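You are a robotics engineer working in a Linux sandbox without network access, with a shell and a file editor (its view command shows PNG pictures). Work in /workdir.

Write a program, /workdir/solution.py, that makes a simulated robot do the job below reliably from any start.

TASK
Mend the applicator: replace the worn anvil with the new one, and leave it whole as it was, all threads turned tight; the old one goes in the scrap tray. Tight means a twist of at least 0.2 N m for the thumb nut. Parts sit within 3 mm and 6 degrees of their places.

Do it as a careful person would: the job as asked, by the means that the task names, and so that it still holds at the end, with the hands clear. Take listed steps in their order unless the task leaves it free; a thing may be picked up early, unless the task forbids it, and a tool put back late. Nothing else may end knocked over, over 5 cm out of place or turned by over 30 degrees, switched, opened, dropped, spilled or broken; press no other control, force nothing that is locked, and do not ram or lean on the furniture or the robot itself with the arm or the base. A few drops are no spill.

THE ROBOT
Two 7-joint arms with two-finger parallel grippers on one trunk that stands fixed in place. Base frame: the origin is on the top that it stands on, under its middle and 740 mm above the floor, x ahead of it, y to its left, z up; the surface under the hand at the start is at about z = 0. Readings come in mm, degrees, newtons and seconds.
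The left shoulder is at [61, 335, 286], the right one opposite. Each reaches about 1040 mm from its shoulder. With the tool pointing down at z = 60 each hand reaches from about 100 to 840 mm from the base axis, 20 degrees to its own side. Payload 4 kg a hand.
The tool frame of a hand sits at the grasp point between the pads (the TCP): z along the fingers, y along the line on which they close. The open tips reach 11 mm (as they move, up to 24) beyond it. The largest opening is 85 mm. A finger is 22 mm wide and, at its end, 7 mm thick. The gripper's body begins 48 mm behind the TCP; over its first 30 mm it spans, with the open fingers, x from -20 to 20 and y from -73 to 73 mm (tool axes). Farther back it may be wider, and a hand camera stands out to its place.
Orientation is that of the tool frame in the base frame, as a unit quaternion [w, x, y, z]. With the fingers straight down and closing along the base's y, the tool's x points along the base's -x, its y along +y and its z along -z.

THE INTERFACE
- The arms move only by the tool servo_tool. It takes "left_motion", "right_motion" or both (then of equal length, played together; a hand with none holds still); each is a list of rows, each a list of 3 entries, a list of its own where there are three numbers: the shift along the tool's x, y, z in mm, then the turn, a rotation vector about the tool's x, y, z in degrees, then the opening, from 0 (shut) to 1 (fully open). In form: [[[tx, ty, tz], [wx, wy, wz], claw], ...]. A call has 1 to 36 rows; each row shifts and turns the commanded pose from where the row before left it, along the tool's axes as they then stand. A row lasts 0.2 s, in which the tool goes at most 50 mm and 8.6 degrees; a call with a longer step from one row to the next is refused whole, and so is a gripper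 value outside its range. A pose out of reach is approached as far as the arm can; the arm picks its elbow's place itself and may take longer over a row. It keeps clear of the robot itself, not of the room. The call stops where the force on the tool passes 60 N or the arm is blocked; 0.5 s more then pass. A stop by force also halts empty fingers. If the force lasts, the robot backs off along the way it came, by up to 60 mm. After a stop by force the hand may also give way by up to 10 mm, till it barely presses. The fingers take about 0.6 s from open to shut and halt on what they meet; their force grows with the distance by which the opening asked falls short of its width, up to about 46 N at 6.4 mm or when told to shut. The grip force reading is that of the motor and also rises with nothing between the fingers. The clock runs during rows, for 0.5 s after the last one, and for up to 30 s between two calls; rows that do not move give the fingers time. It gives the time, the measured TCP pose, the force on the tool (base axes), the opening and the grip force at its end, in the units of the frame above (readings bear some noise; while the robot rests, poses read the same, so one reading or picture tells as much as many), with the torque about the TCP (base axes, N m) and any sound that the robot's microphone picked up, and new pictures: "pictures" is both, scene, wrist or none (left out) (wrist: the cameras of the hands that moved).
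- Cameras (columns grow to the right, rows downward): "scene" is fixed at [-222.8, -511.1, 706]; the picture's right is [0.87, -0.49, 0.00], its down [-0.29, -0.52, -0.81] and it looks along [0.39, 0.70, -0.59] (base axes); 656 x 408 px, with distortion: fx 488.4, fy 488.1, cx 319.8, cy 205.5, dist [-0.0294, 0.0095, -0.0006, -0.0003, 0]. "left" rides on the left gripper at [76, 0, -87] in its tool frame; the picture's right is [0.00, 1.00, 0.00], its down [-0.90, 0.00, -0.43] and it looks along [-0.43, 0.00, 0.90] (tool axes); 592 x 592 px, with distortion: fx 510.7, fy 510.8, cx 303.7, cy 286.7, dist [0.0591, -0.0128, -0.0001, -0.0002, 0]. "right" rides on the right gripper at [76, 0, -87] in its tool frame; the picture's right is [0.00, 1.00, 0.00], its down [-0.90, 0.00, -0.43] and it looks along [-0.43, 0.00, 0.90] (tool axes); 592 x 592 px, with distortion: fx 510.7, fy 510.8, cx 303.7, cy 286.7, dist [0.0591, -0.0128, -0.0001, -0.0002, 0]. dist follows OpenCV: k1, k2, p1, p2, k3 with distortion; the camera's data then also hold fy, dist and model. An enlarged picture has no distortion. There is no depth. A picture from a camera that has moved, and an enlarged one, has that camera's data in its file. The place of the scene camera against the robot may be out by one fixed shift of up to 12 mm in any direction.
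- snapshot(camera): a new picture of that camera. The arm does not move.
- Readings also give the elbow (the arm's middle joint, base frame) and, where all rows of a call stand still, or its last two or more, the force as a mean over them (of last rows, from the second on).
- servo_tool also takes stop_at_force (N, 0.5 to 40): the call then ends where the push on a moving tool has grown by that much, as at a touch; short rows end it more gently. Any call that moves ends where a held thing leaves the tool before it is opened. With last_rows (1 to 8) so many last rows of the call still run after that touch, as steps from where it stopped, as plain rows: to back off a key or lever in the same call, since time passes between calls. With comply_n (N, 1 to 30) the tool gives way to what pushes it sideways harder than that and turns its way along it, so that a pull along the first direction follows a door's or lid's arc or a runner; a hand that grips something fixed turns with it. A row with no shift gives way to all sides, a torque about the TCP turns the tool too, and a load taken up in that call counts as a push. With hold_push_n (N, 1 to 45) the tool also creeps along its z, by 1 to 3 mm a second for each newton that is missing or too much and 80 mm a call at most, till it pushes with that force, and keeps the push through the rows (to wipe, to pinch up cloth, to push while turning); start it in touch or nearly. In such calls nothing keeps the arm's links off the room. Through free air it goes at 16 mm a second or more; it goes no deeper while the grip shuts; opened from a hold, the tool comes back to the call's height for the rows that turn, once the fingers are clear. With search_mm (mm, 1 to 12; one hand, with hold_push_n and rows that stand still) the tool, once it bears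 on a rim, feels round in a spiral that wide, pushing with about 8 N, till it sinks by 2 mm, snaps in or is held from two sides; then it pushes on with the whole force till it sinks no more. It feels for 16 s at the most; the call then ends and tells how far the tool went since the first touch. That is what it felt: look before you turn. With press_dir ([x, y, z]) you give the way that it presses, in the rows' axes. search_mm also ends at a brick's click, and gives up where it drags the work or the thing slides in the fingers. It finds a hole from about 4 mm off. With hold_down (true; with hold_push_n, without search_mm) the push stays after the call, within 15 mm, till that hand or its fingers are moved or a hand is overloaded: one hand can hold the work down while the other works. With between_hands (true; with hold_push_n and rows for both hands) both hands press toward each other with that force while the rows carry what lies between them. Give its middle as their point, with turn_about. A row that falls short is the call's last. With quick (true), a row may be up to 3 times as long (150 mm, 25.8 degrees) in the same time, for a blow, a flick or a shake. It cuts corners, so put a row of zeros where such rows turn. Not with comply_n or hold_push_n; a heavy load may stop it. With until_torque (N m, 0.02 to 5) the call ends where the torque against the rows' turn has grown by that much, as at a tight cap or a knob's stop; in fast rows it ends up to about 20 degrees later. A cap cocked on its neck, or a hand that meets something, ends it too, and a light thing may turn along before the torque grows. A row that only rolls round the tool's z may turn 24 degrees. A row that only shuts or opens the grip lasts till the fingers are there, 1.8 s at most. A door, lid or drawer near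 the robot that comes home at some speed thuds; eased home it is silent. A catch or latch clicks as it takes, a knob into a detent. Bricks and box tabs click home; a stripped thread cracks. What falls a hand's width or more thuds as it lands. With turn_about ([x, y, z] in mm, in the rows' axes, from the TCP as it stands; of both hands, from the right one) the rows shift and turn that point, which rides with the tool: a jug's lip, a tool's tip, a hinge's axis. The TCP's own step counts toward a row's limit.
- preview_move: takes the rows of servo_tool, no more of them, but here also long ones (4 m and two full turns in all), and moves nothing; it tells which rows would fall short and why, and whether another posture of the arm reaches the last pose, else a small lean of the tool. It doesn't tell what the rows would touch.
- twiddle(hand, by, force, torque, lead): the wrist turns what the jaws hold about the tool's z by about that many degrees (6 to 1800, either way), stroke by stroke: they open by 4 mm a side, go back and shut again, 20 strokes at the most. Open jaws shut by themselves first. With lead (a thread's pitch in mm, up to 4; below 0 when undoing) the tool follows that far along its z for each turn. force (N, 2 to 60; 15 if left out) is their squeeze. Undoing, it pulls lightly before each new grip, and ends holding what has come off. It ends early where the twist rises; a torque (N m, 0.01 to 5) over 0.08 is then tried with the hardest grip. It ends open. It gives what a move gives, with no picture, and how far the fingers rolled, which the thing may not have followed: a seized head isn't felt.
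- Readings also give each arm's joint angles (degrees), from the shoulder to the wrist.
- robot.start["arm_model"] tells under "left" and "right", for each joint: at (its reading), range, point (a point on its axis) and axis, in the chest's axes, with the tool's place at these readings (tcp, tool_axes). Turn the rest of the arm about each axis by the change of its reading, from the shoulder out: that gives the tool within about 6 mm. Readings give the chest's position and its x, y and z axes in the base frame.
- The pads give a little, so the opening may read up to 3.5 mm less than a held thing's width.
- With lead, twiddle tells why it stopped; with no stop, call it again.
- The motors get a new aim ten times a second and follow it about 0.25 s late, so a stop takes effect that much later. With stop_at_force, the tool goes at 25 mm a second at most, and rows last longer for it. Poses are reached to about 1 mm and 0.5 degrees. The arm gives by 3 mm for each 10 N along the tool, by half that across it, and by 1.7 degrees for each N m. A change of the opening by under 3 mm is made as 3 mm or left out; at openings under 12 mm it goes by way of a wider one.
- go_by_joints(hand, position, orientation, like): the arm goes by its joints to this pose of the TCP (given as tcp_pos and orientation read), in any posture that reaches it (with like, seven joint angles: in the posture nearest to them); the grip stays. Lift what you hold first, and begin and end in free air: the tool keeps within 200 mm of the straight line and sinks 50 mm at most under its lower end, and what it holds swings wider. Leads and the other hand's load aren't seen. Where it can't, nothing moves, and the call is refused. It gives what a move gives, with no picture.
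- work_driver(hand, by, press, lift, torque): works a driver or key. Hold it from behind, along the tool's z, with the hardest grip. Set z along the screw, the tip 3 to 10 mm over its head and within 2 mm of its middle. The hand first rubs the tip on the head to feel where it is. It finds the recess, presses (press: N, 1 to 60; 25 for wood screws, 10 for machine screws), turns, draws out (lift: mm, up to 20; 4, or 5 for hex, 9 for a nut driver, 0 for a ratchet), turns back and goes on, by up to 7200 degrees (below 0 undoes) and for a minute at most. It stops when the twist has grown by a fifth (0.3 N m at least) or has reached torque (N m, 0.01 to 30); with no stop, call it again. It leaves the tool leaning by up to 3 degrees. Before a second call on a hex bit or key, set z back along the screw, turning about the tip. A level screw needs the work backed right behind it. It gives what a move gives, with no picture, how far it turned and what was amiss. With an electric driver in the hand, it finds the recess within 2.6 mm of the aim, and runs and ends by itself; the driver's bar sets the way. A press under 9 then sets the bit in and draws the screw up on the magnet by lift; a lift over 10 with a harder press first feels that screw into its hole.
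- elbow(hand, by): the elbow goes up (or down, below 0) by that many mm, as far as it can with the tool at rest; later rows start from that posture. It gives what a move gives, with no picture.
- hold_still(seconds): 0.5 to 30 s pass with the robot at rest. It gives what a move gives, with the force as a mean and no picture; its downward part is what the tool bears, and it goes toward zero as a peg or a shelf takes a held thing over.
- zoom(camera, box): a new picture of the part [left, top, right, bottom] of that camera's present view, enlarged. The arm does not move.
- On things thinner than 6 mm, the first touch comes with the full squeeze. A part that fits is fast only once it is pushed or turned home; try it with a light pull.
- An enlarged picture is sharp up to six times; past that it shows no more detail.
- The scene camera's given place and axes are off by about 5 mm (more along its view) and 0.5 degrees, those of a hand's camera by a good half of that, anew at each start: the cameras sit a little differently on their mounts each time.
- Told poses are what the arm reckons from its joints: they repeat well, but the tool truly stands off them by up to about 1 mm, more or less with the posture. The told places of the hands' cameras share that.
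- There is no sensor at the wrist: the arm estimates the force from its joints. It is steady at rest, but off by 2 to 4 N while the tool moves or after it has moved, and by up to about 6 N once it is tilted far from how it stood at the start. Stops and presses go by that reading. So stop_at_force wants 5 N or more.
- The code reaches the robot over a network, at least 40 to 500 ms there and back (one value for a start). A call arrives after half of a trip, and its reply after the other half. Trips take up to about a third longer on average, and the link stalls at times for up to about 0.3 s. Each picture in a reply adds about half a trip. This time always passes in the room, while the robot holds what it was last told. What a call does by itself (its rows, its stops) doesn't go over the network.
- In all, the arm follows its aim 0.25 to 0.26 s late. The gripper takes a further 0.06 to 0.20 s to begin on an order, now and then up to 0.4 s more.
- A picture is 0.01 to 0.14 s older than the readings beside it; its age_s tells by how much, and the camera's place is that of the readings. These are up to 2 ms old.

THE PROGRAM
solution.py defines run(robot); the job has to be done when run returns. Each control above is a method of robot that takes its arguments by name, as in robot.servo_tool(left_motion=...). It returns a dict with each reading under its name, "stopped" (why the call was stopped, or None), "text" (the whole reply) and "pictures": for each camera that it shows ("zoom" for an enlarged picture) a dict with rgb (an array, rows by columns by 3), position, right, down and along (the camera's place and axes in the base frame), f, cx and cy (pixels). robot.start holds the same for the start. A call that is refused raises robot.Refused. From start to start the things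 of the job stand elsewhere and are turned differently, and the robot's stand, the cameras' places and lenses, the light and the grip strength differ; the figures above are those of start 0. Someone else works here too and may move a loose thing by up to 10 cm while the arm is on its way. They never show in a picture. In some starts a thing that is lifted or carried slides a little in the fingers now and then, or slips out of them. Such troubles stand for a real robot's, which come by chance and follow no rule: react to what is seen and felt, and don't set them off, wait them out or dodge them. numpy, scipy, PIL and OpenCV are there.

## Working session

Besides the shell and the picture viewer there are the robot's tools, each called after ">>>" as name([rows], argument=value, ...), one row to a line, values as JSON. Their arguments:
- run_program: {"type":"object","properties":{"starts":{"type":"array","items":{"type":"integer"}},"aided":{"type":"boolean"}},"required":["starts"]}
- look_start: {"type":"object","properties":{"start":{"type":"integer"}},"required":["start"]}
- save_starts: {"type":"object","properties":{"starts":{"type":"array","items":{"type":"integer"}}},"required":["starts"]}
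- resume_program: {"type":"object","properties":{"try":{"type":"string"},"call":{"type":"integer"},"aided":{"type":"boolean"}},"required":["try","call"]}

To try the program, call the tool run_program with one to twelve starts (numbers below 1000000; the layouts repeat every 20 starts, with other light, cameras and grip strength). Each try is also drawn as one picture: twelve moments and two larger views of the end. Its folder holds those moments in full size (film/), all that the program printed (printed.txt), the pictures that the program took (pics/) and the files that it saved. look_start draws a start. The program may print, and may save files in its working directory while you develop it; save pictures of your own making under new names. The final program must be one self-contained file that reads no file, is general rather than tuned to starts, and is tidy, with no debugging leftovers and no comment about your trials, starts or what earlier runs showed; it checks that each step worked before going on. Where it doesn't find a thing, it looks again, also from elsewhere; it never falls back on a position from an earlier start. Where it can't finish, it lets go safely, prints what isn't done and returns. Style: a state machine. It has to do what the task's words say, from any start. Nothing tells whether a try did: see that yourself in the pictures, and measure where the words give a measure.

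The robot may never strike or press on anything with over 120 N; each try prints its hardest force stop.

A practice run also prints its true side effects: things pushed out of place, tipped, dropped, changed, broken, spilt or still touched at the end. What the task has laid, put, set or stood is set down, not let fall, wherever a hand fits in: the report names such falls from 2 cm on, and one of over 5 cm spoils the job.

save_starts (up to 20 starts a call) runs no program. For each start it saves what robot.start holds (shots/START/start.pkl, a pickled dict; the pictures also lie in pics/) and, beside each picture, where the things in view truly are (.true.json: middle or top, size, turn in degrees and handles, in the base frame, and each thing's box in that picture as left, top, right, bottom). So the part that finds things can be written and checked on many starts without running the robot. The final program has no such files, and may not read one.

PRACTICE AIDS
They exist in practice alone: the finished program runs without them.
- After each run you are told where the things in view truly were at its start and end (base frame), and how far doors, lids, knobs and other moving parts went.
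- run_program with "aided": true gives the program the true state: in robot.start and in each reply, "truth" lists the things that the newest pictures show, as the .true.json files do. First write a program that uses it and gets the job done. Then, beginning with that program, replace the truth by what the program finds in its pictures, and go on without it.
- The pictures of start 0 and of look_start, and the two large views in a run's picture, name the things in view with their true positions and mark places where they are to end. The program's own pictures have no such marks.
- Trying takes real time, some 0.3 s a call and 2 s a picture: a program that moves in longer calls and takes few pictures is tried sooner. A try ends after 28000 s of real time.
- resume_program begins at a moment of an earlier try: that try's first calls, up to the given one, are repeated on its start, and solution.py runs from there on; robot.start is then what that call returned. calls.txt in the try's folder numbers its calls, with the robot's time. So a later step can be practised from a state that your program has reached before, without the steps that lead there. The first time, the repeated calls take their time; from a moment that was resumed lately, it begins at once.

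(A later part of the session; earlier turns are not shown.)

>>> run_program(starts=[163,177,139,161,162,164,165,166,169,170], aided=true)

```text
start 163: the program ran to its end; ended at 1384 s after 823 calls; force stops 0; side effects: none; picture: runs/028_start163/film.png
truly, at the start (base frame, mm): new anvil middle [98.0, -27.0, 22.0], turned -104.0 degrees; anvil keeper middle [118.0, 150.0, 45.0], turned -90.0 degrees; terminal guide middle [118.0, 150.0, 54.0], turned -90.0 degrees; applicator ram middle [147.0, 150.0, 92.0], turned -90.0 degrees; thumb nut middle [118.0, 204.0, 68.0], turned -90.0 degrees; thumb nut middle [118.0, 96.0, 68.0], turned -90.0 degrees; worn anvil middle [118.0, 150.0, 50.0], turned -90.0 degrees; scrap tray top [120.0, -170.0, 6.0], turned -90.0 degrees; leaflet middle [348.0, 21.0, 133.0], turned -97.0 degrees; applicator frame middle [140.0, 150.0, 53.0], turned -90.0 degrees
truly, at the end (base frame, mm): new anvil middle [118.0, 150.0, 50.0], turned 90.0 degrees; anvil keeper middle [118.0, 150.0, 45.0], turned -90.0 degrees; terminal guide middle [118.0, 150.0, 54.0], turned -90.0 degrees; applicator ram middle [147.0, 150.0, 92.0], turned -90.0 degrees; thumb nut middle [118.0, 204.0, 68.0], turned -100.0 degrees; thumb nut middle [118.0, 96.0, 68.0], turned -90.0 degrees; worn anvil middle [112.0, -169.0, 28.0], turned -49.0 degrees; scrap tray top [113.0, -171.0, 6.0], turned -90.0 degrees; leaflet middle [348.0, 21.0, 133.0], turned -97.0 degrees; applicator frame middle [140.0, 150.0, 53.0], turned -90.0 degrees; scrap tray middle [113.0, -171.0, 20.0], turned -90.0 degrees
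carry: stopped in row 4 (right hand): the held thing left the tool; the commanded pose is now the measured one
lift: stopped in row 7 (right hand): the held thing left the tool; the commanded pose is now the measured one
shifting the tray to [  65.3 -156.5   -0.2] yaw 8.23 tilt [0.1 0.1]
Done: the new anvil is in, both nuts are tight and the worn anvil is in the scrap tray.

start 177: the program ran to its end; ended at 1156 s after 702 calls; force stops 0; side effects: none; picture: runs/028_start177/film.png
truly, at the start (base frame, mm): anvil keeper middle [118.0, 150.0, 45.0], turned -90.0 degrees; terminal guide middle [118.0, 150.0, 54.0], turned -90.0 degrees; applicator ram middle [147.0, 150.0, 92.0], turned -90.0 degrees; thumb nut middle [118.0, 204.0, 68.0], turned -90.0 degrees; thumb nut middle [118.0, 96.0, 68.0], turned -90.0 degrees; worn anvil middle [118.0, 150.0, 50.0], turned -90.0 degrees; scrap tray top [120.0, -170.0, 6.0], turned -90.0 degrees; leaflet middle [336.0, 191.0, 133.0], turned -85.0 degrees; applicator frame middle [140.0, 150.0, 53.0], turned -90.0 degrees; scrap tray middle [120.0, -170.0, 20.0], turned -90.0 degrees
truly, at the end (base frame, mm): new anvil middle [118.0, 150.0, 50.0], turned -90.0 degrees; anvil keeper middle [118.0, 149.0, 45.0], turned -90.0 degrees; terminal guide middle [118.0, 150.0, 54.0], turned -90.0 degrees; applicator ram middle [147.0, 150.0, 92.0], turned -90.0 degrees; thumb nut middle [118.0, 204.0, 68.0], turned -99.0 degrees; thumb nut middle [118.0, 96.0, 68.0], turned -90.0 degrees; worn anvil middle [119.0, -145.0, 28.0], turned 152.0 degrees; scrap tray top [121.0, -169.0, 6.0], turned -90.0 degrees; leaflet middle [336.0, 191.0, 133.0], turned -85.0 degrees; applicator frame middle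 [140.0, 150.0, 53.0], turned -90.0 degrees; scrap tray middle [121.0, -169.0, 20.0], turned -90.0 degrees
lift: the fingers closed to 0 mm on the far nut
shifting the tray to [ 167.4 -197.4    1.8] yaw -23.41 tilt [-0.   0.2]
Done: the new anvil is in, both nuts are tight and the worn anvil is in the scrap tray.

start 139: the program ran to its end; ended at 2037 s after 1220 calls; force stops 0; side effects: none; picture: runs/028_start139/film.png
truly, at the start (base frame, mm): new anvil middle [52.0, 112.0, 22.0], turned -76.0 degrees; anvil keeper middle [168.0, 200.0, 45.0], turned -90.0 degrees; terminal guide middle [168.0, 200.0, 54.0], turned -90.0 degrees; applicator ram middle [197.0, 200.0, 92.0], turned -90.0 degrees; thumb nut middle [168.0, 254.0, 68.0], turned -90.0 degrees; thumb nut middle [168.0, 146.0, 68.0], turned -90.0 degrees; worn anvil middle [168.0, 200.0, 50.0], turned -90.0 degrees; scrap tray top [170.0, -120.0, 6.0], turned -90.0 degrees; leaflet middle [384.0, 86.0, 133.0], turned -94.0 degrees; applicator frame middle [190.0, 200.0, 53.0], turned -90.0 degrees; scrap tray middle [170.0, -120.0, 20.0], turned -90.0 degrees
truly, at the end (base frame, mm): new anvil middle [168.0, 200.0, 50.0], turned -90.0 degrees; anvil keeper middle [168.0, 200.0, 45.0], turned -90.0 degrees; terminal guide middle [168.0, 200.0, 54.0], turned -90.0 degrees; applicator ram middle [197.0, 200.0, 92.0], turned -90.0 degrees; thumb nut middle [168.0, 254.0, 68.0], turned -40.0 degrees; thumb nut middle [168.0, 146.0, 68.0], turned 167.0 degrees; worn anvil middle [135.0, -78.0, 28.0], turned -156.0 degrees; scrap tray top [169.0, -122.0, 6.0], turned -90.0 degrees; leaflet middle [384.0, 86.0, 133.0], turned -94.0 degrees; applicator frame middle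 [190.0, 200.0, 53.0], turned -90.0 degrees; scrap tray middle [169.0, -122.0, 20.0], turned -90.0 degrees
carry: dropped on purpose
carry: stopped in row 7 (right hand): the held thing left the tool; the commanded pose is now the measured one
carry: stopped in row 8 (right hand): the held thing left the tool; the commanded pose is now the measured one
carry: dropped on purpose
take: the fingers met something on their way to the ram
shifting the tray to [ 135.3 -165.4    0.6] yaw 7.81 tilt [-0.1 -0. ]
Done: the new anvil is in, both nuts are tight and the worn anvil is in the scrap tray.

start 161: the program ran to its end; ended at 1172 s after 662 calls; force stops 0; side effects: none; picture: runs/028_start161/film.png
truly, at the start (base frame, mm): new anvil middle [193.0, 40.0, 22.0], turned -22.0 degrees; anvil keeper middle [168.0, 200.0, 45.0], turned -90.0 degrees; terminal guide middle [168.0, 200.0, 54.0], turned -90.0 degrees; applicator ram middle [197.0, 200.0, 92.0], turned -90.0 degrees; thumb nut middle [168.0, 254.0, 68.0], turned -90.0 degrees; thumb nut middle [168.0, 146.0, 68.0], turned -90.0 degrees; worn anvil middle [168.0, 200.0, 50.0], turned -90.0 degrees; scrap tray top [170.0, -120.0, 6.0], turned -90.0 degrees; leaflet middle [449.0, 239.0, 133.0], turned -103.0 degrees; scrap tray middle [170.0, -120.0, 20.0], turned -90.0 degrees; applicator frame middle [190.0, 200.0, 53.0], turned -90.0 degrees
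truly, at the end (base frame, mm): new anvil middle [168.0, 200.0, 50.0], turned 89.0 degrees; anvil keeper middle [168.0, 200.0, 45.0], turned -90.0 degrees; terminal guide middle [167.0, 200.0, 54.0], turned -90.0 degrees; applicator ram middle [197.0, 200.0, 92.0], turned -90.0 degrees; thumb nut middle [168.0, 254.0, 68.0], turned -44.0 degrees; thumb nut middle [168.0, 146.0, 68.0], turned -90.0 degrees; worn anvil middle [177.0, -124.0, 28.0], turned 89.0 degrees; scrap tray top [174.0, -122.0, 6.0], turned -90.0 degrees; applicator frame middle [190.0, 200.0, 53.0], turned -90.0 degrees; scrap tray middle [174.0, -122.0, 20.0], turned -90.0 degrees; leaflet middle [449.0, 239.0, 133.0], turned -103.0 degrees
shifting the tray to [ 207.5 -167.4    1.3] yaw -178.65 tilt [-0.1 -0.1]
Done: the new anvil is in, both nuts are tight and the worn anvil is in the scrap tray.

start 162: the program ran to its end; ended at 1121 s after 656 calls; force stops 0; side effects: none; picture: runs/028_start162/film.png
truly, at the start (base frame, mm): new anvil middle [45.0, 119.0, 22.0], turned 90.0 degrees; anvil keeper middle [168.0, 200.0, 45.0], turned -90.0 degrees; terminal guide middle [168.0, 200.0, 54.0], turned -90.0 degrees; applicator ram middle [197.0, 200.0, 92.0], turned -90.0 degrees; thumb nut middle [168.0, 254.0, 68.0], turned -90.0 degrees; thumb nut middle [168.0, 146.0, 68.0], turned -90.0 degrees; worn anvil middle [168.0, 200.0, 50.0], turned -90.0 degrees; scrap tray top [170.0, -120.0, 6.0], turned -90.0 degrees; leaflet middle [457.0, 202.0, 133.0], turned -81.0 degrees; applicator frame middle [190.0, 200.0, 53.0], turned -90.0 degrees; scrap tray middle [170.0, -120.0, 20.0], turned -90.0 degrees
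truly, at the end (base frame, mm): new anvil middle [168.0, 200.0, 50.0], turned 90.0 degrees; anvil keeper middle [168.0, 200.0, 45.0], turned -90.0 degrees; terminal guide middle [168.0, 200.0, 54.0], turned -90.0 degrees; applicator ram middle [197.0, 200.0, 92.0], turned -90.0 degrees; thumb nut middle [168.0, 254.0, 68.0], turned -43.0 degrees; thumb nut middle [168.0, 146.0, 68.0], turned -88.0 degrees; worn anvil middle [176.0, -119.0, 28.0], turned 90.0 degrees; scrap tray top [174.0, -119.0, 6.0], turned -90.0 degrees; applicator frame middle [190.0, 200.0, 53.0], turned -90.0 degrees; scrap tray middle [174.0, -119.0, 20.0], turned -90.0 degrees; leaflet middle [457.0, 202.0, 133.0], turned -81.0 degrees
shifting the tray to [ 273.1 -100.1    4. ] yaw -170.85 tilt [ 0.  -0.1]
Done: the new anvil is in, both nuts are tight and the worn anvil is in the scrap tray.

start 164: the program ran to its end; ended at 1248 s after 758 calls; force stops 0; side effects: none; picture: runs/028_start164/film.png
truly, at the start (base frame, mm): new anvil middle [122.0, 26.0, 22.0], turned -82.0 degrees; anvil keeper middle [168.0, 200.0, 45.0], turned -90.0 degrees; terminal guide middle [168.0, 200.0, 54.0], turned -90.0 degrees; applicator ram middle [197.0, 200.0, 92.0], turned -90.0 degrees; thumb nut middle [168.0, 254.0, 68.0], turned -90.0 degrees; thumb nut middle [168.0, 146.0, 68.0], turned -90.0 degrees; worn anvil middle [168.0, 200.0, 50.0], turned -90.0 degrees; scrap tray top [170.0, -120.0, 6.0], turned -90.0 degrees; leaflet middle [445.0, 296.0, 133.0], turned -95.0 degrees; applicator frame middle [190.0, 200.0, 53.0], turned -90.0 degrees; scrap tray middle [170.0, -120.0, 20.0], turned -90.0 degrees
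truly, at the end (base frame, mm): new anvil middle [168.0, 200.0, 50.0], turned 90.0 degrees; anvil keeper middle [168.0, 200.0, 45.0], turned -90.0 degrees; terminal guide middle [168.0, 200.0, 54.0], turned -90.0 degrees; applicator ram middle [197.0, 200.0, 92.0], turned -90.0 degrees; thumb nut middle [168.0, 254.0, 68.0], turned -39.0 degrees; thumb nut middle [168.0, 146.0, 68.0], turned -88.0 degrees; worn anvil middle [174.0, -122.0, 28.0], turned 91.0 degrees; scrap tray top [173.0, -121.0, 6.0], turned -90.0 degrees; applicator frame middle [190.0, 200.0, 53.0], turned -90.0 degrees; scrap tray middle [173.0, -121.0, 20.0], turned -90.0 degrees; leaflet middle [445.0, 296.0, 133.0], turned -95.0 degrees
shifting the tray to [ 213.  -170.9    4.3] yaw -14.27 tilt [ 0. -0.]
draw_tray: the fingers met something on their way to the tray's rim
Done: the new anvil is in, both nuts are tight and the worn anvil is in the scrap tray.

start 165: the program ran to its end; ended at 1390 s after 709 calls; force stops 0; side effects: none; picture: runs/028_start165/film.png
truly, at the start (base frame, mm): new anvil middle [12.0, 255.0, 22.0], turned -69.0 degrees; anvil keeper middle [168.0, 200.0, 45.0], turned -90.0 degrees; terminal guide middle [168.0, 200.0, 54.0], turned -90.0 degrees; applicator ram middle [197.0, 200.0, 92.0], turned -90.0 degrees; thumb nut middle [168.0, 254.0, 68.0], turned -90.0 degrees; thumb nut middle [168.0, 146.0, 68.0], turned -90.0 degrees; worn anvil middle [168.0, 200.0, 50.0], turned -90.0 degrees; scrap tray top [170.0, -120.0, 6.0], turned -90.0 degrees; leaflet middle [436.0, 186.0, 133.0], turned -101.0 degrees; scrap tray middle [170.0, -120.0, 20.0], turned -90.0 degrees; applicator frame middle [190.0, 200.0, 53.0],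 turned -90.0 degrees
truly, at the end (base frame, mm): new anvil middle [168.0, 200.0, 50.0], turned -90.0 degrees; anvil keeper middle [169.0, 201.0, 45.0], turned -90.0 degrees; terminal guide middle [168.0, 200.0, 54.0], turned -90.0 degrees; applicator ram middle [197.0, 200.0, 92.0], turned -90.0 degrees; thumb nut middle [168.0, 254.0, 68.0], turned -46.0 degrees; thumb nut middle [168.0, 146.0, 68.0], turned -95.0 degrees; worn anvil middle [177.0, -120.0, 28.0], turned 87.0 degrees; scrap tray top [173.0, -120.0, 6.0], turned -90.0 degrees; applicator frame middle [190.0, 200.0, 53.0], turned -90.0 degrees; leaflet middle [436.0, 186.0, 133.0], turned -101.0 degrees; scrap tray middle [173.0, -120.0, 20.0], turned -90.0 degrees
carry: dropped on purpose
shifting the tray to [ 259.2 -112.     1.9] yaw -176.42 tilt [-0.2  0. ]
Done: the new anvil is in, both nuts are tight and the worn anvil is in the scrap tray.

start 166: the program ran to its end; ended at 1156 s after 676 calls; force stops 0; side effects: none; picture: runs/028_start166/film.png
truly, at the start (base frame, mm): new anvil middle [107.0, 6.0, 22.0], turned 17.0 degrees; anvil keeper middle [118.0, 150.0, 45.0], turned -90.0 degrees; terminal guide middle [118.0, 150.0, 54.0], turned -90.0 degrees; applicator ram middle [147.0, 150.0, 92.0], turned -90.0 degrees; thumb nut middle [118.0, 204.0, 68.0], turned -90.0 degrees; thumb nut middle [118.0, 96.0, 68.0], turned -90.0 degrees; worn anvil middle [118.0, 150.0, 50.0], turned -90.0 degrees; scrap tray top [120.0, -170.0, 6.0], turned -90.0 degrees; leaflet middle [444.0, 212.0, 133.0], turned -99.0 degrees; applicator frame middle [140.0, 150.0, 53.0], turned -90.0 degrees
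truly, at the end (base frame, mm): new anvil middle [118.0, 150.0, 50.0], turned 90.0 degrees; anvil keeper middle [118.0, 149.0, 45.0], turned -90.0 degrees; terminal guide middle [117.0, 150.0, 54.0], turned -90.0 degrees; applicator ram middle [147.0, 150.0, 92.0], turned -90.0 degrees; thumb nut middle [118.0, 204.0, 68.0], turned -104.0 degrees; thumb nut middle [118.0, 96.0, 68.0], turned -89.0 degrees; worn anvil middle [120.0, -146.0, 28.0], turned 150.0 degrees; scrap tray top [120.0, -172.0, 6.0], turned -90.0 degrees; applicator frame middle [140.0, 150.0, 53.0], turned -90.0 degrees; leaflet middle [444.0, 212.0, 133.0], turned -99.0 degrees; scrap tray middle [120.0, -172.0, 20.0], turned -90.0 degrees
shifting the tray to [ 205.3 -184.8    0.4] yaw 25.27 tilt [ 0.  -0.1]
Done: the new anvil is in, both nuts are tight and the worn anvil is in the scrap tray.

start 169: the program ran to its end; ended at 1188 s after 655 calls; force stops 0; side effects: none; picture: runs/028_start169/film.png
truly, at the start (base frame, mm): new anvil middle [62.0, 157.0, 22.0], turned -43.0 degrees; anvil keeper middle [168.0, 200.0, 45.0], turned -90.0 degrees; terminal guide middle [168.0, 200.0, 54.0], turned -90.0 degrees; applicator ram middle [197.0, 200.0, 92.0], turned -90.0 degrees; thumb nut middle [168.0, 254.0, 68.0], turned -90.0 degrees; thumb nut middle [168.0, 146.0, 68.0], turned -90.0 degrees; worn anvil middle [168.0, 200.0, 50.0], turned -90.0 degrees; scrap tray top [170.0, -120.0, 6.0], turned -90.0 degrees; leaflet middle [494.0, 332.0, 133.0], turned -98.0 degrees; applicator frame middle [190.0, 200.0, 53.0], turned -90.0 degrees; scrap tray middle [170.0, -120.0, 20.0], turned -90.0 degrees
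truly, at the end (base frame, mm): new anvil middle [168.0, 200.0, 50.0], turned 90.0 degrees; anvil keeper middle [168.0, 200.0, 45.0], turned -90.0 degrees; terminal guide middle [168.0, 200.0, 54.0], turned -90.0 degrees; applicator ram middle [197.0, 200.0, 92.0], turned -90.0 degrees; thumb nut middle [168.0, 254.0, 68.0], turned -44.0 degrees; thumb nut middle [168.0, 146.0, 68.0], turned -93.0 degrees; worn anvil middle [173.0, -120.0, 28.0], turned 89.0 degrees; scrap tray top [173.0, -120.0, 6.0], turned -90.0 degrees; applicator frame middle [190.0, 200.0, 53.0], turned -90.0 degrees; scrap tray middle [173.0, -120.0, 20.0], turned -90.0 degrees
shifting the tray to [101.9 -99.8   4.2] yaw -24.20 tilt [-0.  -0.1]
Done: the new anvil is in, both nuts are tight and the worn anvil is in the scrap tray.

start 170: the program ran to its end; ended at 1514 s after 865 calls; force stops 0; side effects: none; picture: runs/028_start170/film.png
truly, at the start (base frame, mm): new anvil middle [10.0, 93.0, 22.0], turned -41.0 degrees; anvil keeper middle [118.0, 150.0, 45.0], turned -90.0 degrees; terminal guide middle [118.0, 150.0, 54.0], turned -90.0 degrees; applicator ram middle [147.0, 150.0, 92.0], turned -90.0 degrees; thumb nut middle [118.0, 204.0, 68.0], turned -90.0 degrees; thumb nut middle [118.0, 96.0, 68.0], turned -90.0 degrees; worn anvil middle [118.0, 150.0, 50.0], turned -90.0 degrees; scrap tray top [120.0, -170.0, 6.0], turned -90.0 degrees; leaflet middle [341.0, 279.0, 133.0], turned -93.0 degrees; applicator frame middle [140.0, 150.0, 53.0], turned -90.0 degrees; scrap tray middle [120.0, -170.0, 20.0], turned -90.0 degrees
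truly, at the end (base frame, mm): new anvil middle [118.0, 149.0, 50.0], turned -90.0 degrees; anvil keeper middle [118.0, 149.0, 45.0], turned -90.0 degrees; terminal guide middle [118.0, 149.0, 54.0], turned -90.0 degrees; applicator ram middle [147.0, 150.0, 92.0], turned -90.0 degrees; thumb nut middle [118.0, 204.0, 68.0], turned -103.0 degrees; thumb nut middle [118.0, 96.0, 68.0], turned -93.0 degrees; worn anvil middle [120.0, -148.0, 28.0], turned 153.0 degrees; scrap tray top [121.0, -171.0, 6.0], turned -90.0 degrees; applicator frame middle [140.0, 150.0, 53.0], turned -90.0 degrees; leaflet middle [341.0, 279.0, 133.0], turned -93.0 degrees; scrap tray middle [121.0, -171.0, 20.0], turned -90.0 degrees
carry: stopped in row 8 (right hand): the held thing left the tool; the commanded pose is now the measured one
carry: stopped in row 3 (right hand): the held thing left the tool; the commanded pose is now the measured one
carry: stopped in row 4 (right hand): the held thing left the tool; the commanded pose is now the measured one
shifting the tray to [ 182.7 -209.4    1.1] yaw 161.78 tilt [-0.   0.1]
Done: the new anvil is in, both nuts are tight and the worn anvil is in the scrap tray.
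```

```bash
cd /workdir; export OMP_NUM_THREADS=1; python dev/sm.py 028; echo; awk '/== draw_tray/{f=1} f' runs/028_start164/log.txt | cut -c1-220 | grep -n -B14 -A3 'SETBACK' | head -60
```

```text
start139 r>b !carry@80 !carry@80 S r>b S r>b S r>b nn>b !carry@262 S nn>b S nn>b !carry@343 S nn>b S nn>b S nn>b fn>b g>b k>b wa>t na>s k>s g>s fn>s fn>s nn>s nn>s r>s !carry@923 !carry@923 S r>b !take@961 S r>b S r>b S r>b r>s | tight strokes [2, 2] nut yaw ['78.0', '50.0', '-77.0', '-103.0'] ins [] elbow -432 ['heard: thud', 'the right upper arm leant on something, up to 19 N'] 5098s
start161 r>b nn>b fn>b g>b k>b wa>t na>s k>s g>s fn>s fn>s nn>s nn>s r>s | tight strokes [2, 2] nut yaw ['74.0', '46.0', '27.0', '0.0'] ins [] elbow -355 [] 3258s
start162 r>b nn>b fn>b g>b k>b wa>t na>s k>s g>s fn>s fn>s nn>s nn>s r>s | tight strokes [2, 2] nut yaw ['75.0', '47.0', '29.0', '2.0'] ins [] elbow -352 [] 3126s
start163 r>b nn>b fn>b g>b k>b wa>t !carry@272 S k>b wa>b wa>t !lift@369 S wa>t na>s k>s g>s fn>s fn>s nn>s nn>s r>s | tight strokes [2, 2] nut yaw ['18.0', '-10.0', '27.0', '0.0'] ins [] elbow -359 [] 3706s
start164 r>b nn>b fn>b g>b k>b wa>t na>s k>s g>s fn>s fn>s nn>s nn>s r>s !draw_tray@670 S | tight strokes [2, 2] nut yaw ['77.0', '51.0', '26.0', '2.0'] ins ['guide:3'] elbow -368 [] 3478s
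start165 r>b nn>b fn>b g>b k>b wa>t na>s k>s g>s fn>s fn>s nn>s nn>s r>s !carry@579 !carry@579 S r>s | tight strokes [2, 2] nut yaw ['72.0', '44.0', '23.0', '-5.0'] ins [] elbow -353 ['heard: thud'] 3692s
start166 r>b nn>b fn>b g>b k>b wa>t na>b na>s k>s g>s fn>s fn>s nn>s nn>s r>s | tight strokes [2, 2] nut yaw ['15.0', '-14.0', '28.0', '1.0'] ins [] elbow -363 [] 3195s
start169 r>b nn>b fn>b g>b k>b wa>t na>s k>s g>s fn>s fn>s nn>s nn>s r>s | tight strokes [2, 2] nut yaw ['74.0', '46.0', '26.0', '-3.0'] ins [] elbow -354 [] 3405s
start170 r>b nn>b fn>b g>b k>b wa>t na>s !carry@285 S na>b na>s k>s g>s !carry@405 S g>s fn>s fn>s nn>s nn>s r>s !carry@698 S r>b S r>b r>s | tight strokes [2, 2] nut yaw ['16.0', '-13.0', '26.0', '-3.0'] ins ['guide:3'] elbow -361 [] 4054s
start177 r>b nn>b fn>b g>b k>b wa>t na>s k>s g>s fn>s !lift@365 S fn>s fn>s nn>s nn>s r>s | tight strokes [2, 2] nut yaw ['21.0', '21.0', '-9.0', '28.0', '0.0'] ins [] elbow -361 [] 3391s

123-    fit WORN_ANVIL sup 0.12 moved [0.52, 0.17, -0.2] [0.01, -0.0, 6.06] -> [ 208.7 -170.     8.2] yaw 42.06 tilt [-0. -0.]
124-    fit WORN_ANVIL sup 0.35 moved [0.16, -0.19, -1.62] [-0.02, 0.02, -21.93] -> [ 208.3 -170.4    6.8] yaw 74.07 tilt [0. 0.]
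125-    agree 0.83
126-== draw_tray worn anvil -> seat (call 670, real 3197)
127-   TRUE [209.0, -170.0, 28.0] 166.0 0 mine [ 208.5 -170.7   28.2]
128-  #673 t1118 servo13  [ 271.1 -157.   201.8   -0.1    0.2 -109.5] F [0.9 2.  1.1] Tz -0.03 w 32.4 0.1 j [ 41   4   2 125   0  52  32] e [  84 -317  706] 
129-  #674 t1121 servo13  [ 223.6 -103.1  101.8   -0.2    0.1  -13.6] F [ 0.7  1.7 -0.1] Tz -0.09 w 32.4 0.0 j [ 44  19 -13 133   8  29 103] e [ 160 -243  685] 
130-  #675 t1122 servo3  [ 223.6 -103.3   93.4   -0.2    0.1  -13.7] F [1.7 1.4 0.6] Tz 0.02 w 32.4 0.1 j [ 44  20 -12 134   9  28 103] e [ 166 -235  682] 
131-  #676 zoom [0, 0, 591, 591]
132-    fit TRAY sup 0.58 moved [0.03, -0.13, -0.48] [0.01, 0.02, -0.22] -> [ 208.3 -171.     2. ] yaw 165.93 tilt [ 0. -0.]
133-    agree 0.98
134-  #677 t1124 servo2  [ 227.3 -103.2   93.5   -0.2    0.1  -14.3] F [0.3 2.5 0.8] Tz -0.02 w 32.4 0.0 j [ 44  20 -12 133   9  28 103] e [ 168 -235  681] 
135-  #678 t1126 servo10 {'stop_at_force': 12} [ 227.3 -103.1   48.7   -0.2    0.1  -14.3] F [-0.2  1.7 -0.8] Tz -0.11 w 32.4 0.0 j [ 48  28  -7 136  11  17 101] e [ 195 -189  659] 
136-  #679 t1127 servo1 {'stop_at_force': 12} [ 227.5 -102.8   49.    -0.2    0.1  -14.3] F [-0.2  1.7 -0.7] Tz -0.11 w 32.4 0.1 j [ 48  28  -7 136  11  17 101] e [ 195 -189  659] 
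137:!! SETBACK draw_tray the fingers met something on their way to the tray's rim
138-== recover worn anvil -> seat (call 679, real 3223)
139-   TRUE [209.0, -170.0, 28.0] 166.0 0 mine [ 208.5 -170.7   28.2]
140-  #680 t1130 servo10 {'stop_at_force': 15} [ 226.8 -102.9   93.8   -0.2    0.   -14.3] F [ 0.8  1.1 -0.3] Tz -0.19 w 32.4 0.1 j [ 44  20 -12 133   8  28 103] e [ 166 -235  682] 
```

```bash
cd /workdir; for d in runs/028_*; do echo $d; awk '/== draw_tray/{f=1} /== choose/{f=0} f' $d/log.txt | grep -A1 'fit TRAY' | cut -c1-170; done
```

```text
runs/028_start139
    fit TRAY sup 0.58 moved [1.61, -0.78, -0.6] [0.01, 0.03, -0.08] -> [ 142.  -101.4    0.5] yaw -7.15 tilt [-0. -0.]
    agree 0.98
--
    fit TRAY sup 0.57 moved [0.83, -1.17, 1.6] [-0.0, 0.06, -0.22] -> [ 170.6 -121.7    2.1] yaw -0.04 tilt [ 0.1 -0. ]
    agree 0.98
--
    fit TRAY sup 0.60 moved [-0.23, 0.35, -0.58] [0.01, -0.03, 0.06] -> [ 136.5 -166.     0.2] yaw 8.21 tilt [-0.  -0.1]
    agree 0.99
runs/028_start161
    fit TRAY sup 0.57 moved [-0.87, -0.21, -1.09] [-0.0, -0.02, 0.04] -> [ 169.3 -121.5    0.2] yaw -179.83 tilt [-0.1 -0. ]
    agree 1.00
--
    fit TRAY sup 0.42 moved [2.66, -8.35, -0.43] [0.0, -0.01, 0.28] -> [ 207.2 -168.6   14.3] yaw -178.83 tilt [-0.1 -0. ]
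    agree 0.95
runs/028_start162
    fit TRAY sup 0.55 moved [-0.45, -1.2, 1.06] [0.01, 0.04, 0.05] -> [ 172.9 -119.9    5. ] yaw -179.88 tilt [ 0.  -0.1]
    agree 0.95
--
    fit TRAY sup 0.59 moved [6.91, 0.71, 0.09] [0.0, 0.0, 0.02] -> [ 269.7 -102.5    1.2] yaw 8.93 tilt [ 0. -0.]
    agree 0.99
runs/028_start163
    fit TRAY sup 0.50 moved [1.87, -0.05, 0.93] [0.01, -0.02, -0.3] -> [ 120.1 -171.9    0.7] yaw -0.01 tilt [0.1 0. ]
    agree 0.98
--
    fit TRAY sup 0.57 moved [0.7, -0.42, 1.07] [-0.01, 0.06, -0.01] -> [  70.9 -156.8    1.8] yaw 8.47 tilt [0.1 0. ]
    agree 0.98
runs/028_start164
    fit TRAY sup 0.56 moved [-3.7, -0.35, -1.88] [-0.01, 0.05, -0.05] -> [ 169.6 -121.6    2.4] yaw -0.23 tilt [ 0.1 -0. ]
    agree 0.98
--
    fit TRAY sup 0.45 moved [-0.15, -9.45, -2.12] [-0.01, -0.04, 0.16] -> [ 213.8 -173.    16.5] yaw 165.59 tilt [-0.   0.1]
    agree 0.90
--
    fit TRAY sup 0.58 moved [0.03, -0.13, -0.48] [0.01, 0.02, -0.22] -> [ 208.3 -171.     2. ] yaw 165.93 tilt [ 0. -0.]
    agree 0.98
--
    fit TRAY sup 0.56 moved [-1.15, 0.41, -0.17] [-0.15, 0.18, -0.03] -> [ 207.1 -170.6    1.8] yaw 165.90 tilt [0.2 0.1]
    agree 0.97
    fit TRAY sup 0.52 moved [-7.09, -14.72, 0.04] [-0.13, -0.04, -2.08] -> [ 206.2 -171.     0. ] yaw 165.92 tilt [-0.   0.1]
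    agree 0.97
    fit TRAY sup 0.39 moved [-3.99, -10.74, -0.1] [-0.03, -0.02, -11.14] -> [ 209.3 -167.    -0.1] yaw -11.14 tilt [-0.  0.]
    agree 0.95
    fit TRAY sup 0.30 moved [11.08, -3.07, -0.47] [0.04, -0.0, 4.07] -> [ 224.4 -159.3   -0.5] yaw 76.07 tilt [ 0. -0.]
    agree 0.80
    fit TRAY sup 0.22 moved [-1.39, -8.85, -0.12] [0.01, -0.0, 12.45] -> [ 202.  -165.    -0.1] yaw 144.45 tilt [-0. -0.]
    fit TRAY sup 0.18 moved [5.5, -3.16, -0.43] [0.01, 0.01, 6.55] -> [ 199.  -169.2   -0.4] yaw 42.55 tilt [ 0. -0.]
  #694 t1146 servo5  [ 303.3 -191.2  303.     0.3    0.2 -192.9] F [ 0.9  1.2 -0.4] Tz -0.14 w 85.2 0.0 j [ 74  -5  42 111   3  73 -46] e [  58 -364  705] 
--
    fit TRAY sup 0.52 moved [3.12, -0.87, -0.44] [-0.0, -0.02, 0.04] -> [ 210.3 -171.5    1.2] yaw 166.01 tilt [0.1 0.2]
    agree 0.95
runs/028_start165
    fit TRAY sup 0.56 moved [1.41, -0.18, -0.1] [0.01, 0.01, -0.18] -> [ 162.2 -122.3    1.1] yaw 3.70 tilt [-0. -0.]
    agree 0.98
--
    fit TRAY sup 0.55 moved [0.48, 0.31, 0.24] [0.01, 0.01, 0.01] -> [ 258.1 -113.     1.3] yaw 3.05 tilt [ 0. -0.]
    agree 1.00
runs/028_start166
    fit TRAY sup 0.49 moved [-0.07, 0.03, -0.56] [0.06, -0.01, -0.23] -> [ 119.1 -171.8   -0.1] yaw -0.21 tilt [-0.  -0.2]
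    agree 0.99
--
    fit TRAY sup 0.49 moved [2.86, -0.89, -0.28] [0.03, -0.01, 2.12] -> [ 203.4 -184.9   -0.1] yaw 25.18 tilt [-0.  0.]
    agree 0.99
runs/028_start169
    fit TRAY sup 0.52 moved [-3.11, -0.87, -1.13] [-0.0, 0.01, -0.02] -> [ 170.  -121.9    3.1] yaw -0.20 tilt [ 0. -0.]
    agree 0.99
--
    fit TRAY sup 0.57 moved [-0.88, 0.12, -0.61] [0.0, -0.02, -0.11] -> [ 100.  -100.1    1.2] yaw 155.93 tilt [-0. -0.]
    agree 0.99
runs/028_start170
    fit TRAY sup 0.51 moved [-0.24, 0.06, -0.41] [-0.02, -0.02, -0.04] -> [ 119.3 -171.5    0.7] yaw 180.00 tilt [-0.1  0.1]
    agree 0.98
--
    fit TRAY sup 0.56 moved [-0.73, -0.53, -0.34] [-0.02, -0.03, 0.02] -> [ 184.  -206.3    1. ] yaw 161.88 tilt [-0.   0.1]
    agree 0.99
runs/028_start177
    fit TRAY sup 0.49 moved [-0.21, 0.04, -0.43] [-0.03, -0.01, 0.1] -> [ 119.4 -170.3    1.4] yaw 0.05 tilt [-0.1  0.2]
    agree 0.99
--
    fit TRAY sup 0.61 moved [0.18, -0.81, -0.35] [-0.0, -0.04, 0.09] -> [ 168.4 -197.9    0.9] yaw 156.83 tilt [0.  0.1]
    agree 0.99
```

```bash
cd /workdir; for s in 161 164; do echo "--- $s"; awk '/== check_tray/{n++} n==1' runs/028_start$s/log.txt | awk '/== draw_tray/{m++} {print} m==1&&/fit TRAY/{exit}' | grep -v -E 'WORN_ANVIL|servo|preview' | cut -c1-170 | head -40; done
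```

```text
--- 161
== check_tray worn anvil -> seat (call 610, real 3077)
   TRUE [171.0, -121.0, 28.0] 179.0 0 mine [ 209.8 -167.2   27.8]
  #614 zoom [0, 0, 591, 591]
  #617 zoom [0, 0, 591, 591]
  #621 zoom [0, 0, 591, 591]
    fit TRAY sup 0.09 moved [0.26, -0.84, 12.3] [-0.51, 0.62, -0.07] -> [ 170.2 -122.3   13.6] yaw -179.94 tilt [0.5 0.5]
    fit TRAY sup 0.36 moved [-4.15, -4.27, -1.64] [-0.06, 0.01, 1.14] -> [ 210.4 -160.2   15.9] yaw 1.14 tilt [0.  0.1]
    agree 0.86
    fit TRAY sup 0.37 moved [-0.18, -4.38, -2.85] [0.02, -0.09, 12.89] -> [ 204.5 -160.2   14.7] yaw -179.11 tilt [-0.1 -0. ]
    agree 0.86
    fit TRAY sup 0.25 moved [6.93, -4.18, -1.52] [0.0, -0.01, -4.89] -> [ 211.6 -160.    16. ] yaw 91.11 tilt [-0. -0.]
    fit TRAY sup 0.23 moved [-3.98, -2.69, -0.77] [0.0, -0.01, -17.04] -> [ 210.6 -158.6   16.8] yaw 18.96 tilt [-0. -0.]
    fit TRAY sup 0.18 moved [3.23, -0.27, -0.16] [-0.0, -0.01, -7.82] -> [ 207.9 -156.1   17.4] yaw 124.18 tilt [-0.  0.]
  #624 zoom [0, 0, 591, 591]
  #627 zoom [163, 143, 445, 425]
  #631 zoom [163, 143, 445, 425]
  #634 zoom [202, 183, 406, 387]
    agree 0.95
    agree 0.95
    agree 0.95
    agree 0.95
    agree 0.93
    agree 0.93
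== draw_tray worn anvil -> seat (call 634, real 3157)
   TRUE [207.0, -167.0, 28.0] -179.0 0 mine [ 207.6 -168.1   26.6]
  #638 zoom [0, 0, 591, 591]
    fit TRAY sup 0.42 moved [2.66, -8.35, -0.43] [0.0, -0.01, 0.28] -> [ 207.2 -168.6   14.3] yaw -178.83 tilt [-0.1 -0. ]
--- 164
== check_tray worn anvil -> seat (call 605, real 2984)
   TRUE [170.0, -120.0, 28.0] -180.0 0 mine [ 214.  -171.    29.8]
  #609 zoom [0, 0, 591, 591]
  #613 zoom [0, 0, 591, 591]
  #616 zoom [0, 0, 591, 591]
    fit TRAY sup 0.07 moved [1.3, -1.5, 16.95] [-2.62, 0.31, 2.11] -> [ 174.5 -123.7   21.2] yaw 1.93 tilt [0.3 2.6]
    fit TRAY sup 0.38 moved [6.06, 2.16, -0.94] [-0.13, 0.03, -2.57] -> [ 213.9 -163.6   18.7] yaw 165.43 tilt [0.  0.1]
    agree 0.86
    fit TRAY sup 0.33 moved [-1.29, 3.34, -1.64] [-0.08, 0.01, -14.89] -> [ 206.6 -162.4   18. ] yaw -14.89 tilt [0.  0.1]
    agree 0.86
    fit TRAY sup 0.20 moved [4.44, 3.91, -0.35] [-0.01, -0.01, 15.72] -> [ 212.3 -161.8   19.2] yaw 147.72 tilt [-0.  0.]
    fit TRAY sup 0.19 moved [2.06, -0.95, 0.36] [-0.01, 0.03, -3.01] -> [ 209.9 -166.6   20. ] yaw 80.99 tilt [0. 0.]
    fit TRAY sup 0.18 moved [4.65, 0.46, -0.66] [0.0, -0.0, 5.89] -> [ 212.5 -165.2   18.9] yaw 53.89 tilt [-0. -0.]
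  #619 zoom [0, 0, 591, 591]
  #622 zoom [201, 185, 403, 387]
  #625 zoom [163, 147, 441, 425]
  #629 zoom [163, 147, 441, 425]
    agree 0.97
    agree 0.97
    agree 0.96
    agree 0.96
    agree 0.97
== draw_tray worn anvil -> seat (call 629, real 3056)
   TRUE [210.0, -170.0, 28.0] 165.0 0 mine [ 208.8 -171.1   27.9]
  #635 zoom [0, 0, 591, 591]
    fit TRAY sup 0.45 moved [-0.15, -9.45, -2.12] [-0.01, -0.04, 0.16] -> [ 213.8 -173.    16.5] yaw 165.59 tilt [-0.   0.1]
```

```bash
cd /workdir; cat src/40_search.py; sed -n '/^def fit/,/^def /p' src/20_pictures.py
```

```text
# ---------------------------------------------------------------- searching the bench

CELL = 3.0
GRID_CORNER, GRID_SIZE = np.array([-240.0, -540.0]), np.array([310, 390])


def cells_of(points):
    """The row and column of the map of the bench under each point."""
    index = np.clip(np.round((points[..., :2] - GRID_CORNER) / CELL), 0, GRID_SIZE - 1).astype(int)
    return index[..., 0], index[..., 1]


class Ground:
    """Where the bench top has been seen bare, and its outline."""

    def __init__(self, views):
        x, y = np.indices(GRID_SIZE) * CELL + GRID_CORNER[:, None, None]
        points = np.stack([x, y, 0 * x], -1)
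        bare = np.zeros(GRID_SIZE, np.uint8)
        for view in views:
            pixels = view.project(points)[0]
            blue = likeness(tint_of(view.colours(pixels)), COLOUR["bench"]) > 0.3
            bare |= view.shows(pixels) & blue
        bare = cv2.morphologyEx(bare, cv2.MORPH_OPEN, np.ones((5, 5)))
        self.bare = cv2.morphologyEx(bare, cv2.MORPH_CLOSE, np.ones((5, 5))) > 0
        self.bench = np.zeros(GRID_SIZE, np.uint8)
        if bare.any():
            cv2.fillConvexPoly(self.bench, cv2.convexHull(cv2.findNonZero(bare)), 1)
        self.bench = cv2.erode(self.bench, np.ones((7, 7)))


class Evidence:
    """A coarse copy of a view: how far each cell speaks for a colour and against what is known."""

    def __init__(self, view, shape, known, ground):
        self.view, self.shape = view, shape
        depth = view.project(view.on_level(view.size / 2, shape.middle[2]))[1]
        self.step = max(1.5, shape.radius / 20 * view.f / depth)
        count = (view.size / self.step).astype(int)
        grid = np.stack(np.meshgrid(*map(np.arange, count)), -1) * self.step
        tint, rays = tint_of(view.colours(grid)), view.rays(grid)
        hits = trace([*known, *view.near_bodies], view.pose.p, rays.reshape(-1, 3))
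        distance, which, colour = (a.reshape(count[::-1]) for a in hits[:3])
        rise = np.minimum(distance, 1e4) * rays[..., 2]
        self.height = np.where(which < 0, 0, view.pose.p[2] + rise)
        on_bench = ground.bench[cells_of(view.on_level(grid, 0))] > 0
        counts = np.where(which < 0, on_bench, self.height < 105)
        expected = likeness(tint, np.where(which < 0, COLOUR["bench"], colour))
        expected = cv2.dilate(expected * (which >= 0), np.ones((3, 3))).clip(expected)
        self.odds = {}
        for c in shape.colours:
            suits = 0.7 if c == COLOUR["any"] else likeness(tint, c)
            self.odds[c] = (counts * np.log((suits + 0.1) / (expected + 0.1))).astype(np.float32)

    def blobs(self, count=4):
        """The cells round which most of the shape's colours lie unexplained."""
        mass = np.max([odds for c, odds in self.odds.items() if c != COLOUR["any"]], 0).clip(0)
        mass = cv2.GaussianBlur(mass, (0, 0), 7)
        peaks = np.argwhere((mass >= cv2.dilate(mass, np.ones((15, 15)))) & (mass > 0.08))
        return sorted(peaks[:, ::-1], key=lambda cell: -mass[cell[1], cell[0]])[:count]

    def scores(self, pose, reach):
        """The odds for the shape at this pose, summed, for each shift of its image by up to so
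        many cells; and the number of cells that it covers."""
        view, half = self.view, 24
        centre = view.project(pose.points(self.shape.middle))[0] / self.step
        window = np.stack(np.meshgrid(*[np.arange(-half, half + 1)] * 2), -1)
        rays = view.rays((centre + window.reshape(-1, 2)) * self.step)
        colour = trace([Body(self.shape, pose)], view.pose.p, rays)[2].reshape(window.shape[:2])
        shift, size = np.c_[np.eye(2), half + reach - centre], (2 * (half + reach) + 1,) * 2
        total = sum(cv2.matchTemplate(cv2.warpAffine(odds, shift, size), np.float32(colour == c),
                                      cv2.TM_CCORR) for c, odds in self.odds.items())
        return total, max(1, np.sum(colour >= 0))

    def match(self, cell, turns, reach=16):
        """The mean odds and the pose of the best way to lay the shape near a cell."""
        found = []
        for turn in turns:
            level = self.height[cell[1], cell[0]] + self.shape.resting_height(turn)
            place = self.view.on_level(cell * self.step, level)
            pose = Pose(place - turn @ self.shape.middle, turn)
            scores, area = self.scores(pose, reach)
            _, top, _, shift = cv2.minMaxLoc(scores)
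            moved = self.view.on_level((cell + shift - reach) * self.step, level) - place
            found.append((top, top / area, pose.shifted(moved)))
        return max(found, key=lambda entry: entry[0])[1:]


def spins_of(tilts, period):
    """These orientations, turned all round the vertical, of a shape with such a period."""
    return [rotation("z", spin) @ tilt for tilt in tilts
            for spin in range(0, period if tilt[2, 2] ** 2 > 0.99 else 360, 12)]


def candidates(views, shape, rests, period, known, ground):
    """Likely poses of a shape that rests on something level: (odds, pose, view), the best first."""
    found = []
    for view in views:
        evidence = Evidence(view, shape, known, ground)
        for cell, rest in itertools.product(evidence.blobs(), rests):
            found.append((*evidence.match(cell, spins_of([rest.R], period)), view))
    return sorted(found, key=lambda entry: -entry[0])


class Lattice:
    """Places round a point where the middle of a shape may be, judged by several views at once."""

    REACH = 45

    def __init__(self, views, shape, near, known, ground):
        self.shape, self.near, self.step = shape, near, shape.radius / 10
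        across = np.arange(-self.REACH, self.REACH + 1, 2) * self.step / 2
        across = across[np.abs(across) < 75]
        grid = np.meshgrid(near[0] + across, near[1] + across, np.arange(2, 125, self.step))
        self.places = np.stack(grid, -1).reshape(-1, 3)
        sky = near * [1, 1, 0] + 1e5 * UP
        self.floor = np.maximum(0, 1e5 - trace([b for b in known if b is not TRUNK], sky,
                                               unit(self.places * [1, 1, 0] - sky))[0])
        self.evidence, self.shifts = [Evidence(view, shape, known, ground) for view in views], []
        for e in self.evidence:
            shift = np.round((e.view.project(self.places)[0] - e.view.project(near)[0]) / e.step)
            self.shifts.append(np.clip(shift + self.REACH, 0, 2 * self.REACH).astype(int))

    def likely_poses(self, turns, count, resting):
        """The best few unlike poses with these orientations; if `resting`, on what is below."""
        found, best = [], []
        for turn in turns:
            pose = Pose(self.near - turn @ self.shape.middle, turn)
            total = sum(e.scores(pose, self.REACH)[0][shift[:, 1], shift[:, 0]]
                        for e, shift in zip(self.evidence, self.shifts))
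            gap = resting * (self.places[:, 2] - self.shape.resting_height(turn) - self.floor)
            k = np.argmax(np.where(np.abs(gap) < 0.6 * self.step, total, -np.inf))
            found.append((total[k], pose.shifted(self.places[k] - self.near).raised(-gap[k])))
        for _, pose in sorted(found, key=lambda entry: -entry[0]):
            if len(best) < count and all(pose.gap_to(other)[1] > 25 for other in best):
                best.append(pose)
        return best


def find_leaflet(views):
    """The leaning leaflet, from the white margin of its board against the bench; or None."""
    across, up = np.linspace(-200, 200, 21), np.linspace(0.04, 0.8, 12)
    slope = np.array([140, 0, 265])
    sides = [[slope * t + (0, side * y, 0) for t in up for side in (-1, 1)] for y in (205, 222)]
    inside = np.vstack([[slope * 0.02 + (0, y, 0) for y in across], sides[0]])
    outside = np.vstack([[(-10, y, 0) for y in across], sides[1]])
    points, sign = np.vstack([inside, outside]), np.repeat([1, -1], [len(inside), len(outside)])
    maps = []
    for view in views:
        grid = np.stack(np.meshgrid(*(np.arange(0, n, 2) for n in view.size)), -1)
        tint = tint_of(view.colours(grid))
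        rays = view.rays(grid.reshape(-1, 2))
        hidden = trace([TRUNK, *view.near_bodies], view.pose.p, rays)[1] >= 0
        white = likeness(tint, COLOUR["white"]) - likeness(tint, COLOUR["bench"])
        maps.append(np.where(hidden.reshape(white.shape), 0, white).astype(np.float32))

    def merit(guesses, blur):
        turned = Rotation.from_euler("z", guesses[:, 2:], degrees=True).as_matrix()
        placed = points @ turned.transpose(0, 2, 1) + (guesses * [1, 1, 0])[:, None]
        total = np.zeros(len(guesses))
        for view, white in zip(views, maps):
            pixels = view.project(placed)[0]
            value = cv2.remap(cv2.GaussianBlur(white, (0, 0), blur), np.float32(pixels / 2), None,
                              cv2.INTER_LINEAR)
            total += np.sum(value * sign * view.shows(pixels), 1)
        return total

    random = np.random.default_rng(0)
    guesses = random.uniform([150, -300, -60], [620, 600, 60], (30000, 3))
    for blur in (5, 3, 2, 1.5, 1):
        best = guesses[np.argsort(-merit(guesses, blur))[:150]]
        guesses = np.repeat(best, 30, 0) + random.normal(size=(4500, 3)) * [2, 6, 0.8] * blur
    if merit(best[:1], 1)[0] < 15:
        return None
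    return Body(LEAFLET, Pose(best[0] * [1, 1, 0], rotation("z", best[0, 2])))
def fit(views, body, others, spread, axes=Pose()):
    """Moves the body till its edges suit the views; gives the share of them that do, 0 to 1.

    `spread` is how far it may be off, in mm along and degrees about the given axes.
    """
    spread, so_far, support = np.array(spread, float), np.zeros(6), 0.0
    widest = 1 + 2.5 * spread[:3].max() + 1.5 * np.radians(spread[3:].max()) * body.shape.radius
    for reach in (widest, min(widest, 3), 1.5):
        frame = Pose(body.middle, axes.R)
        edges = [Edges(view, body, others, reach) for view in views]
        if sum(e.count for e in edges) < 20:
            return 0.0
        slopes = np.vstack([e.by_motion(frame) for e in edges]) * spread
        found, support = align(edges, slopes, so_far, search=reach == widest)
        body.pose = frame @ motion(found * spread) @ frame.inverse() @ body.pose
        so_far += found
    return support


def agreement(views, body, others):
```

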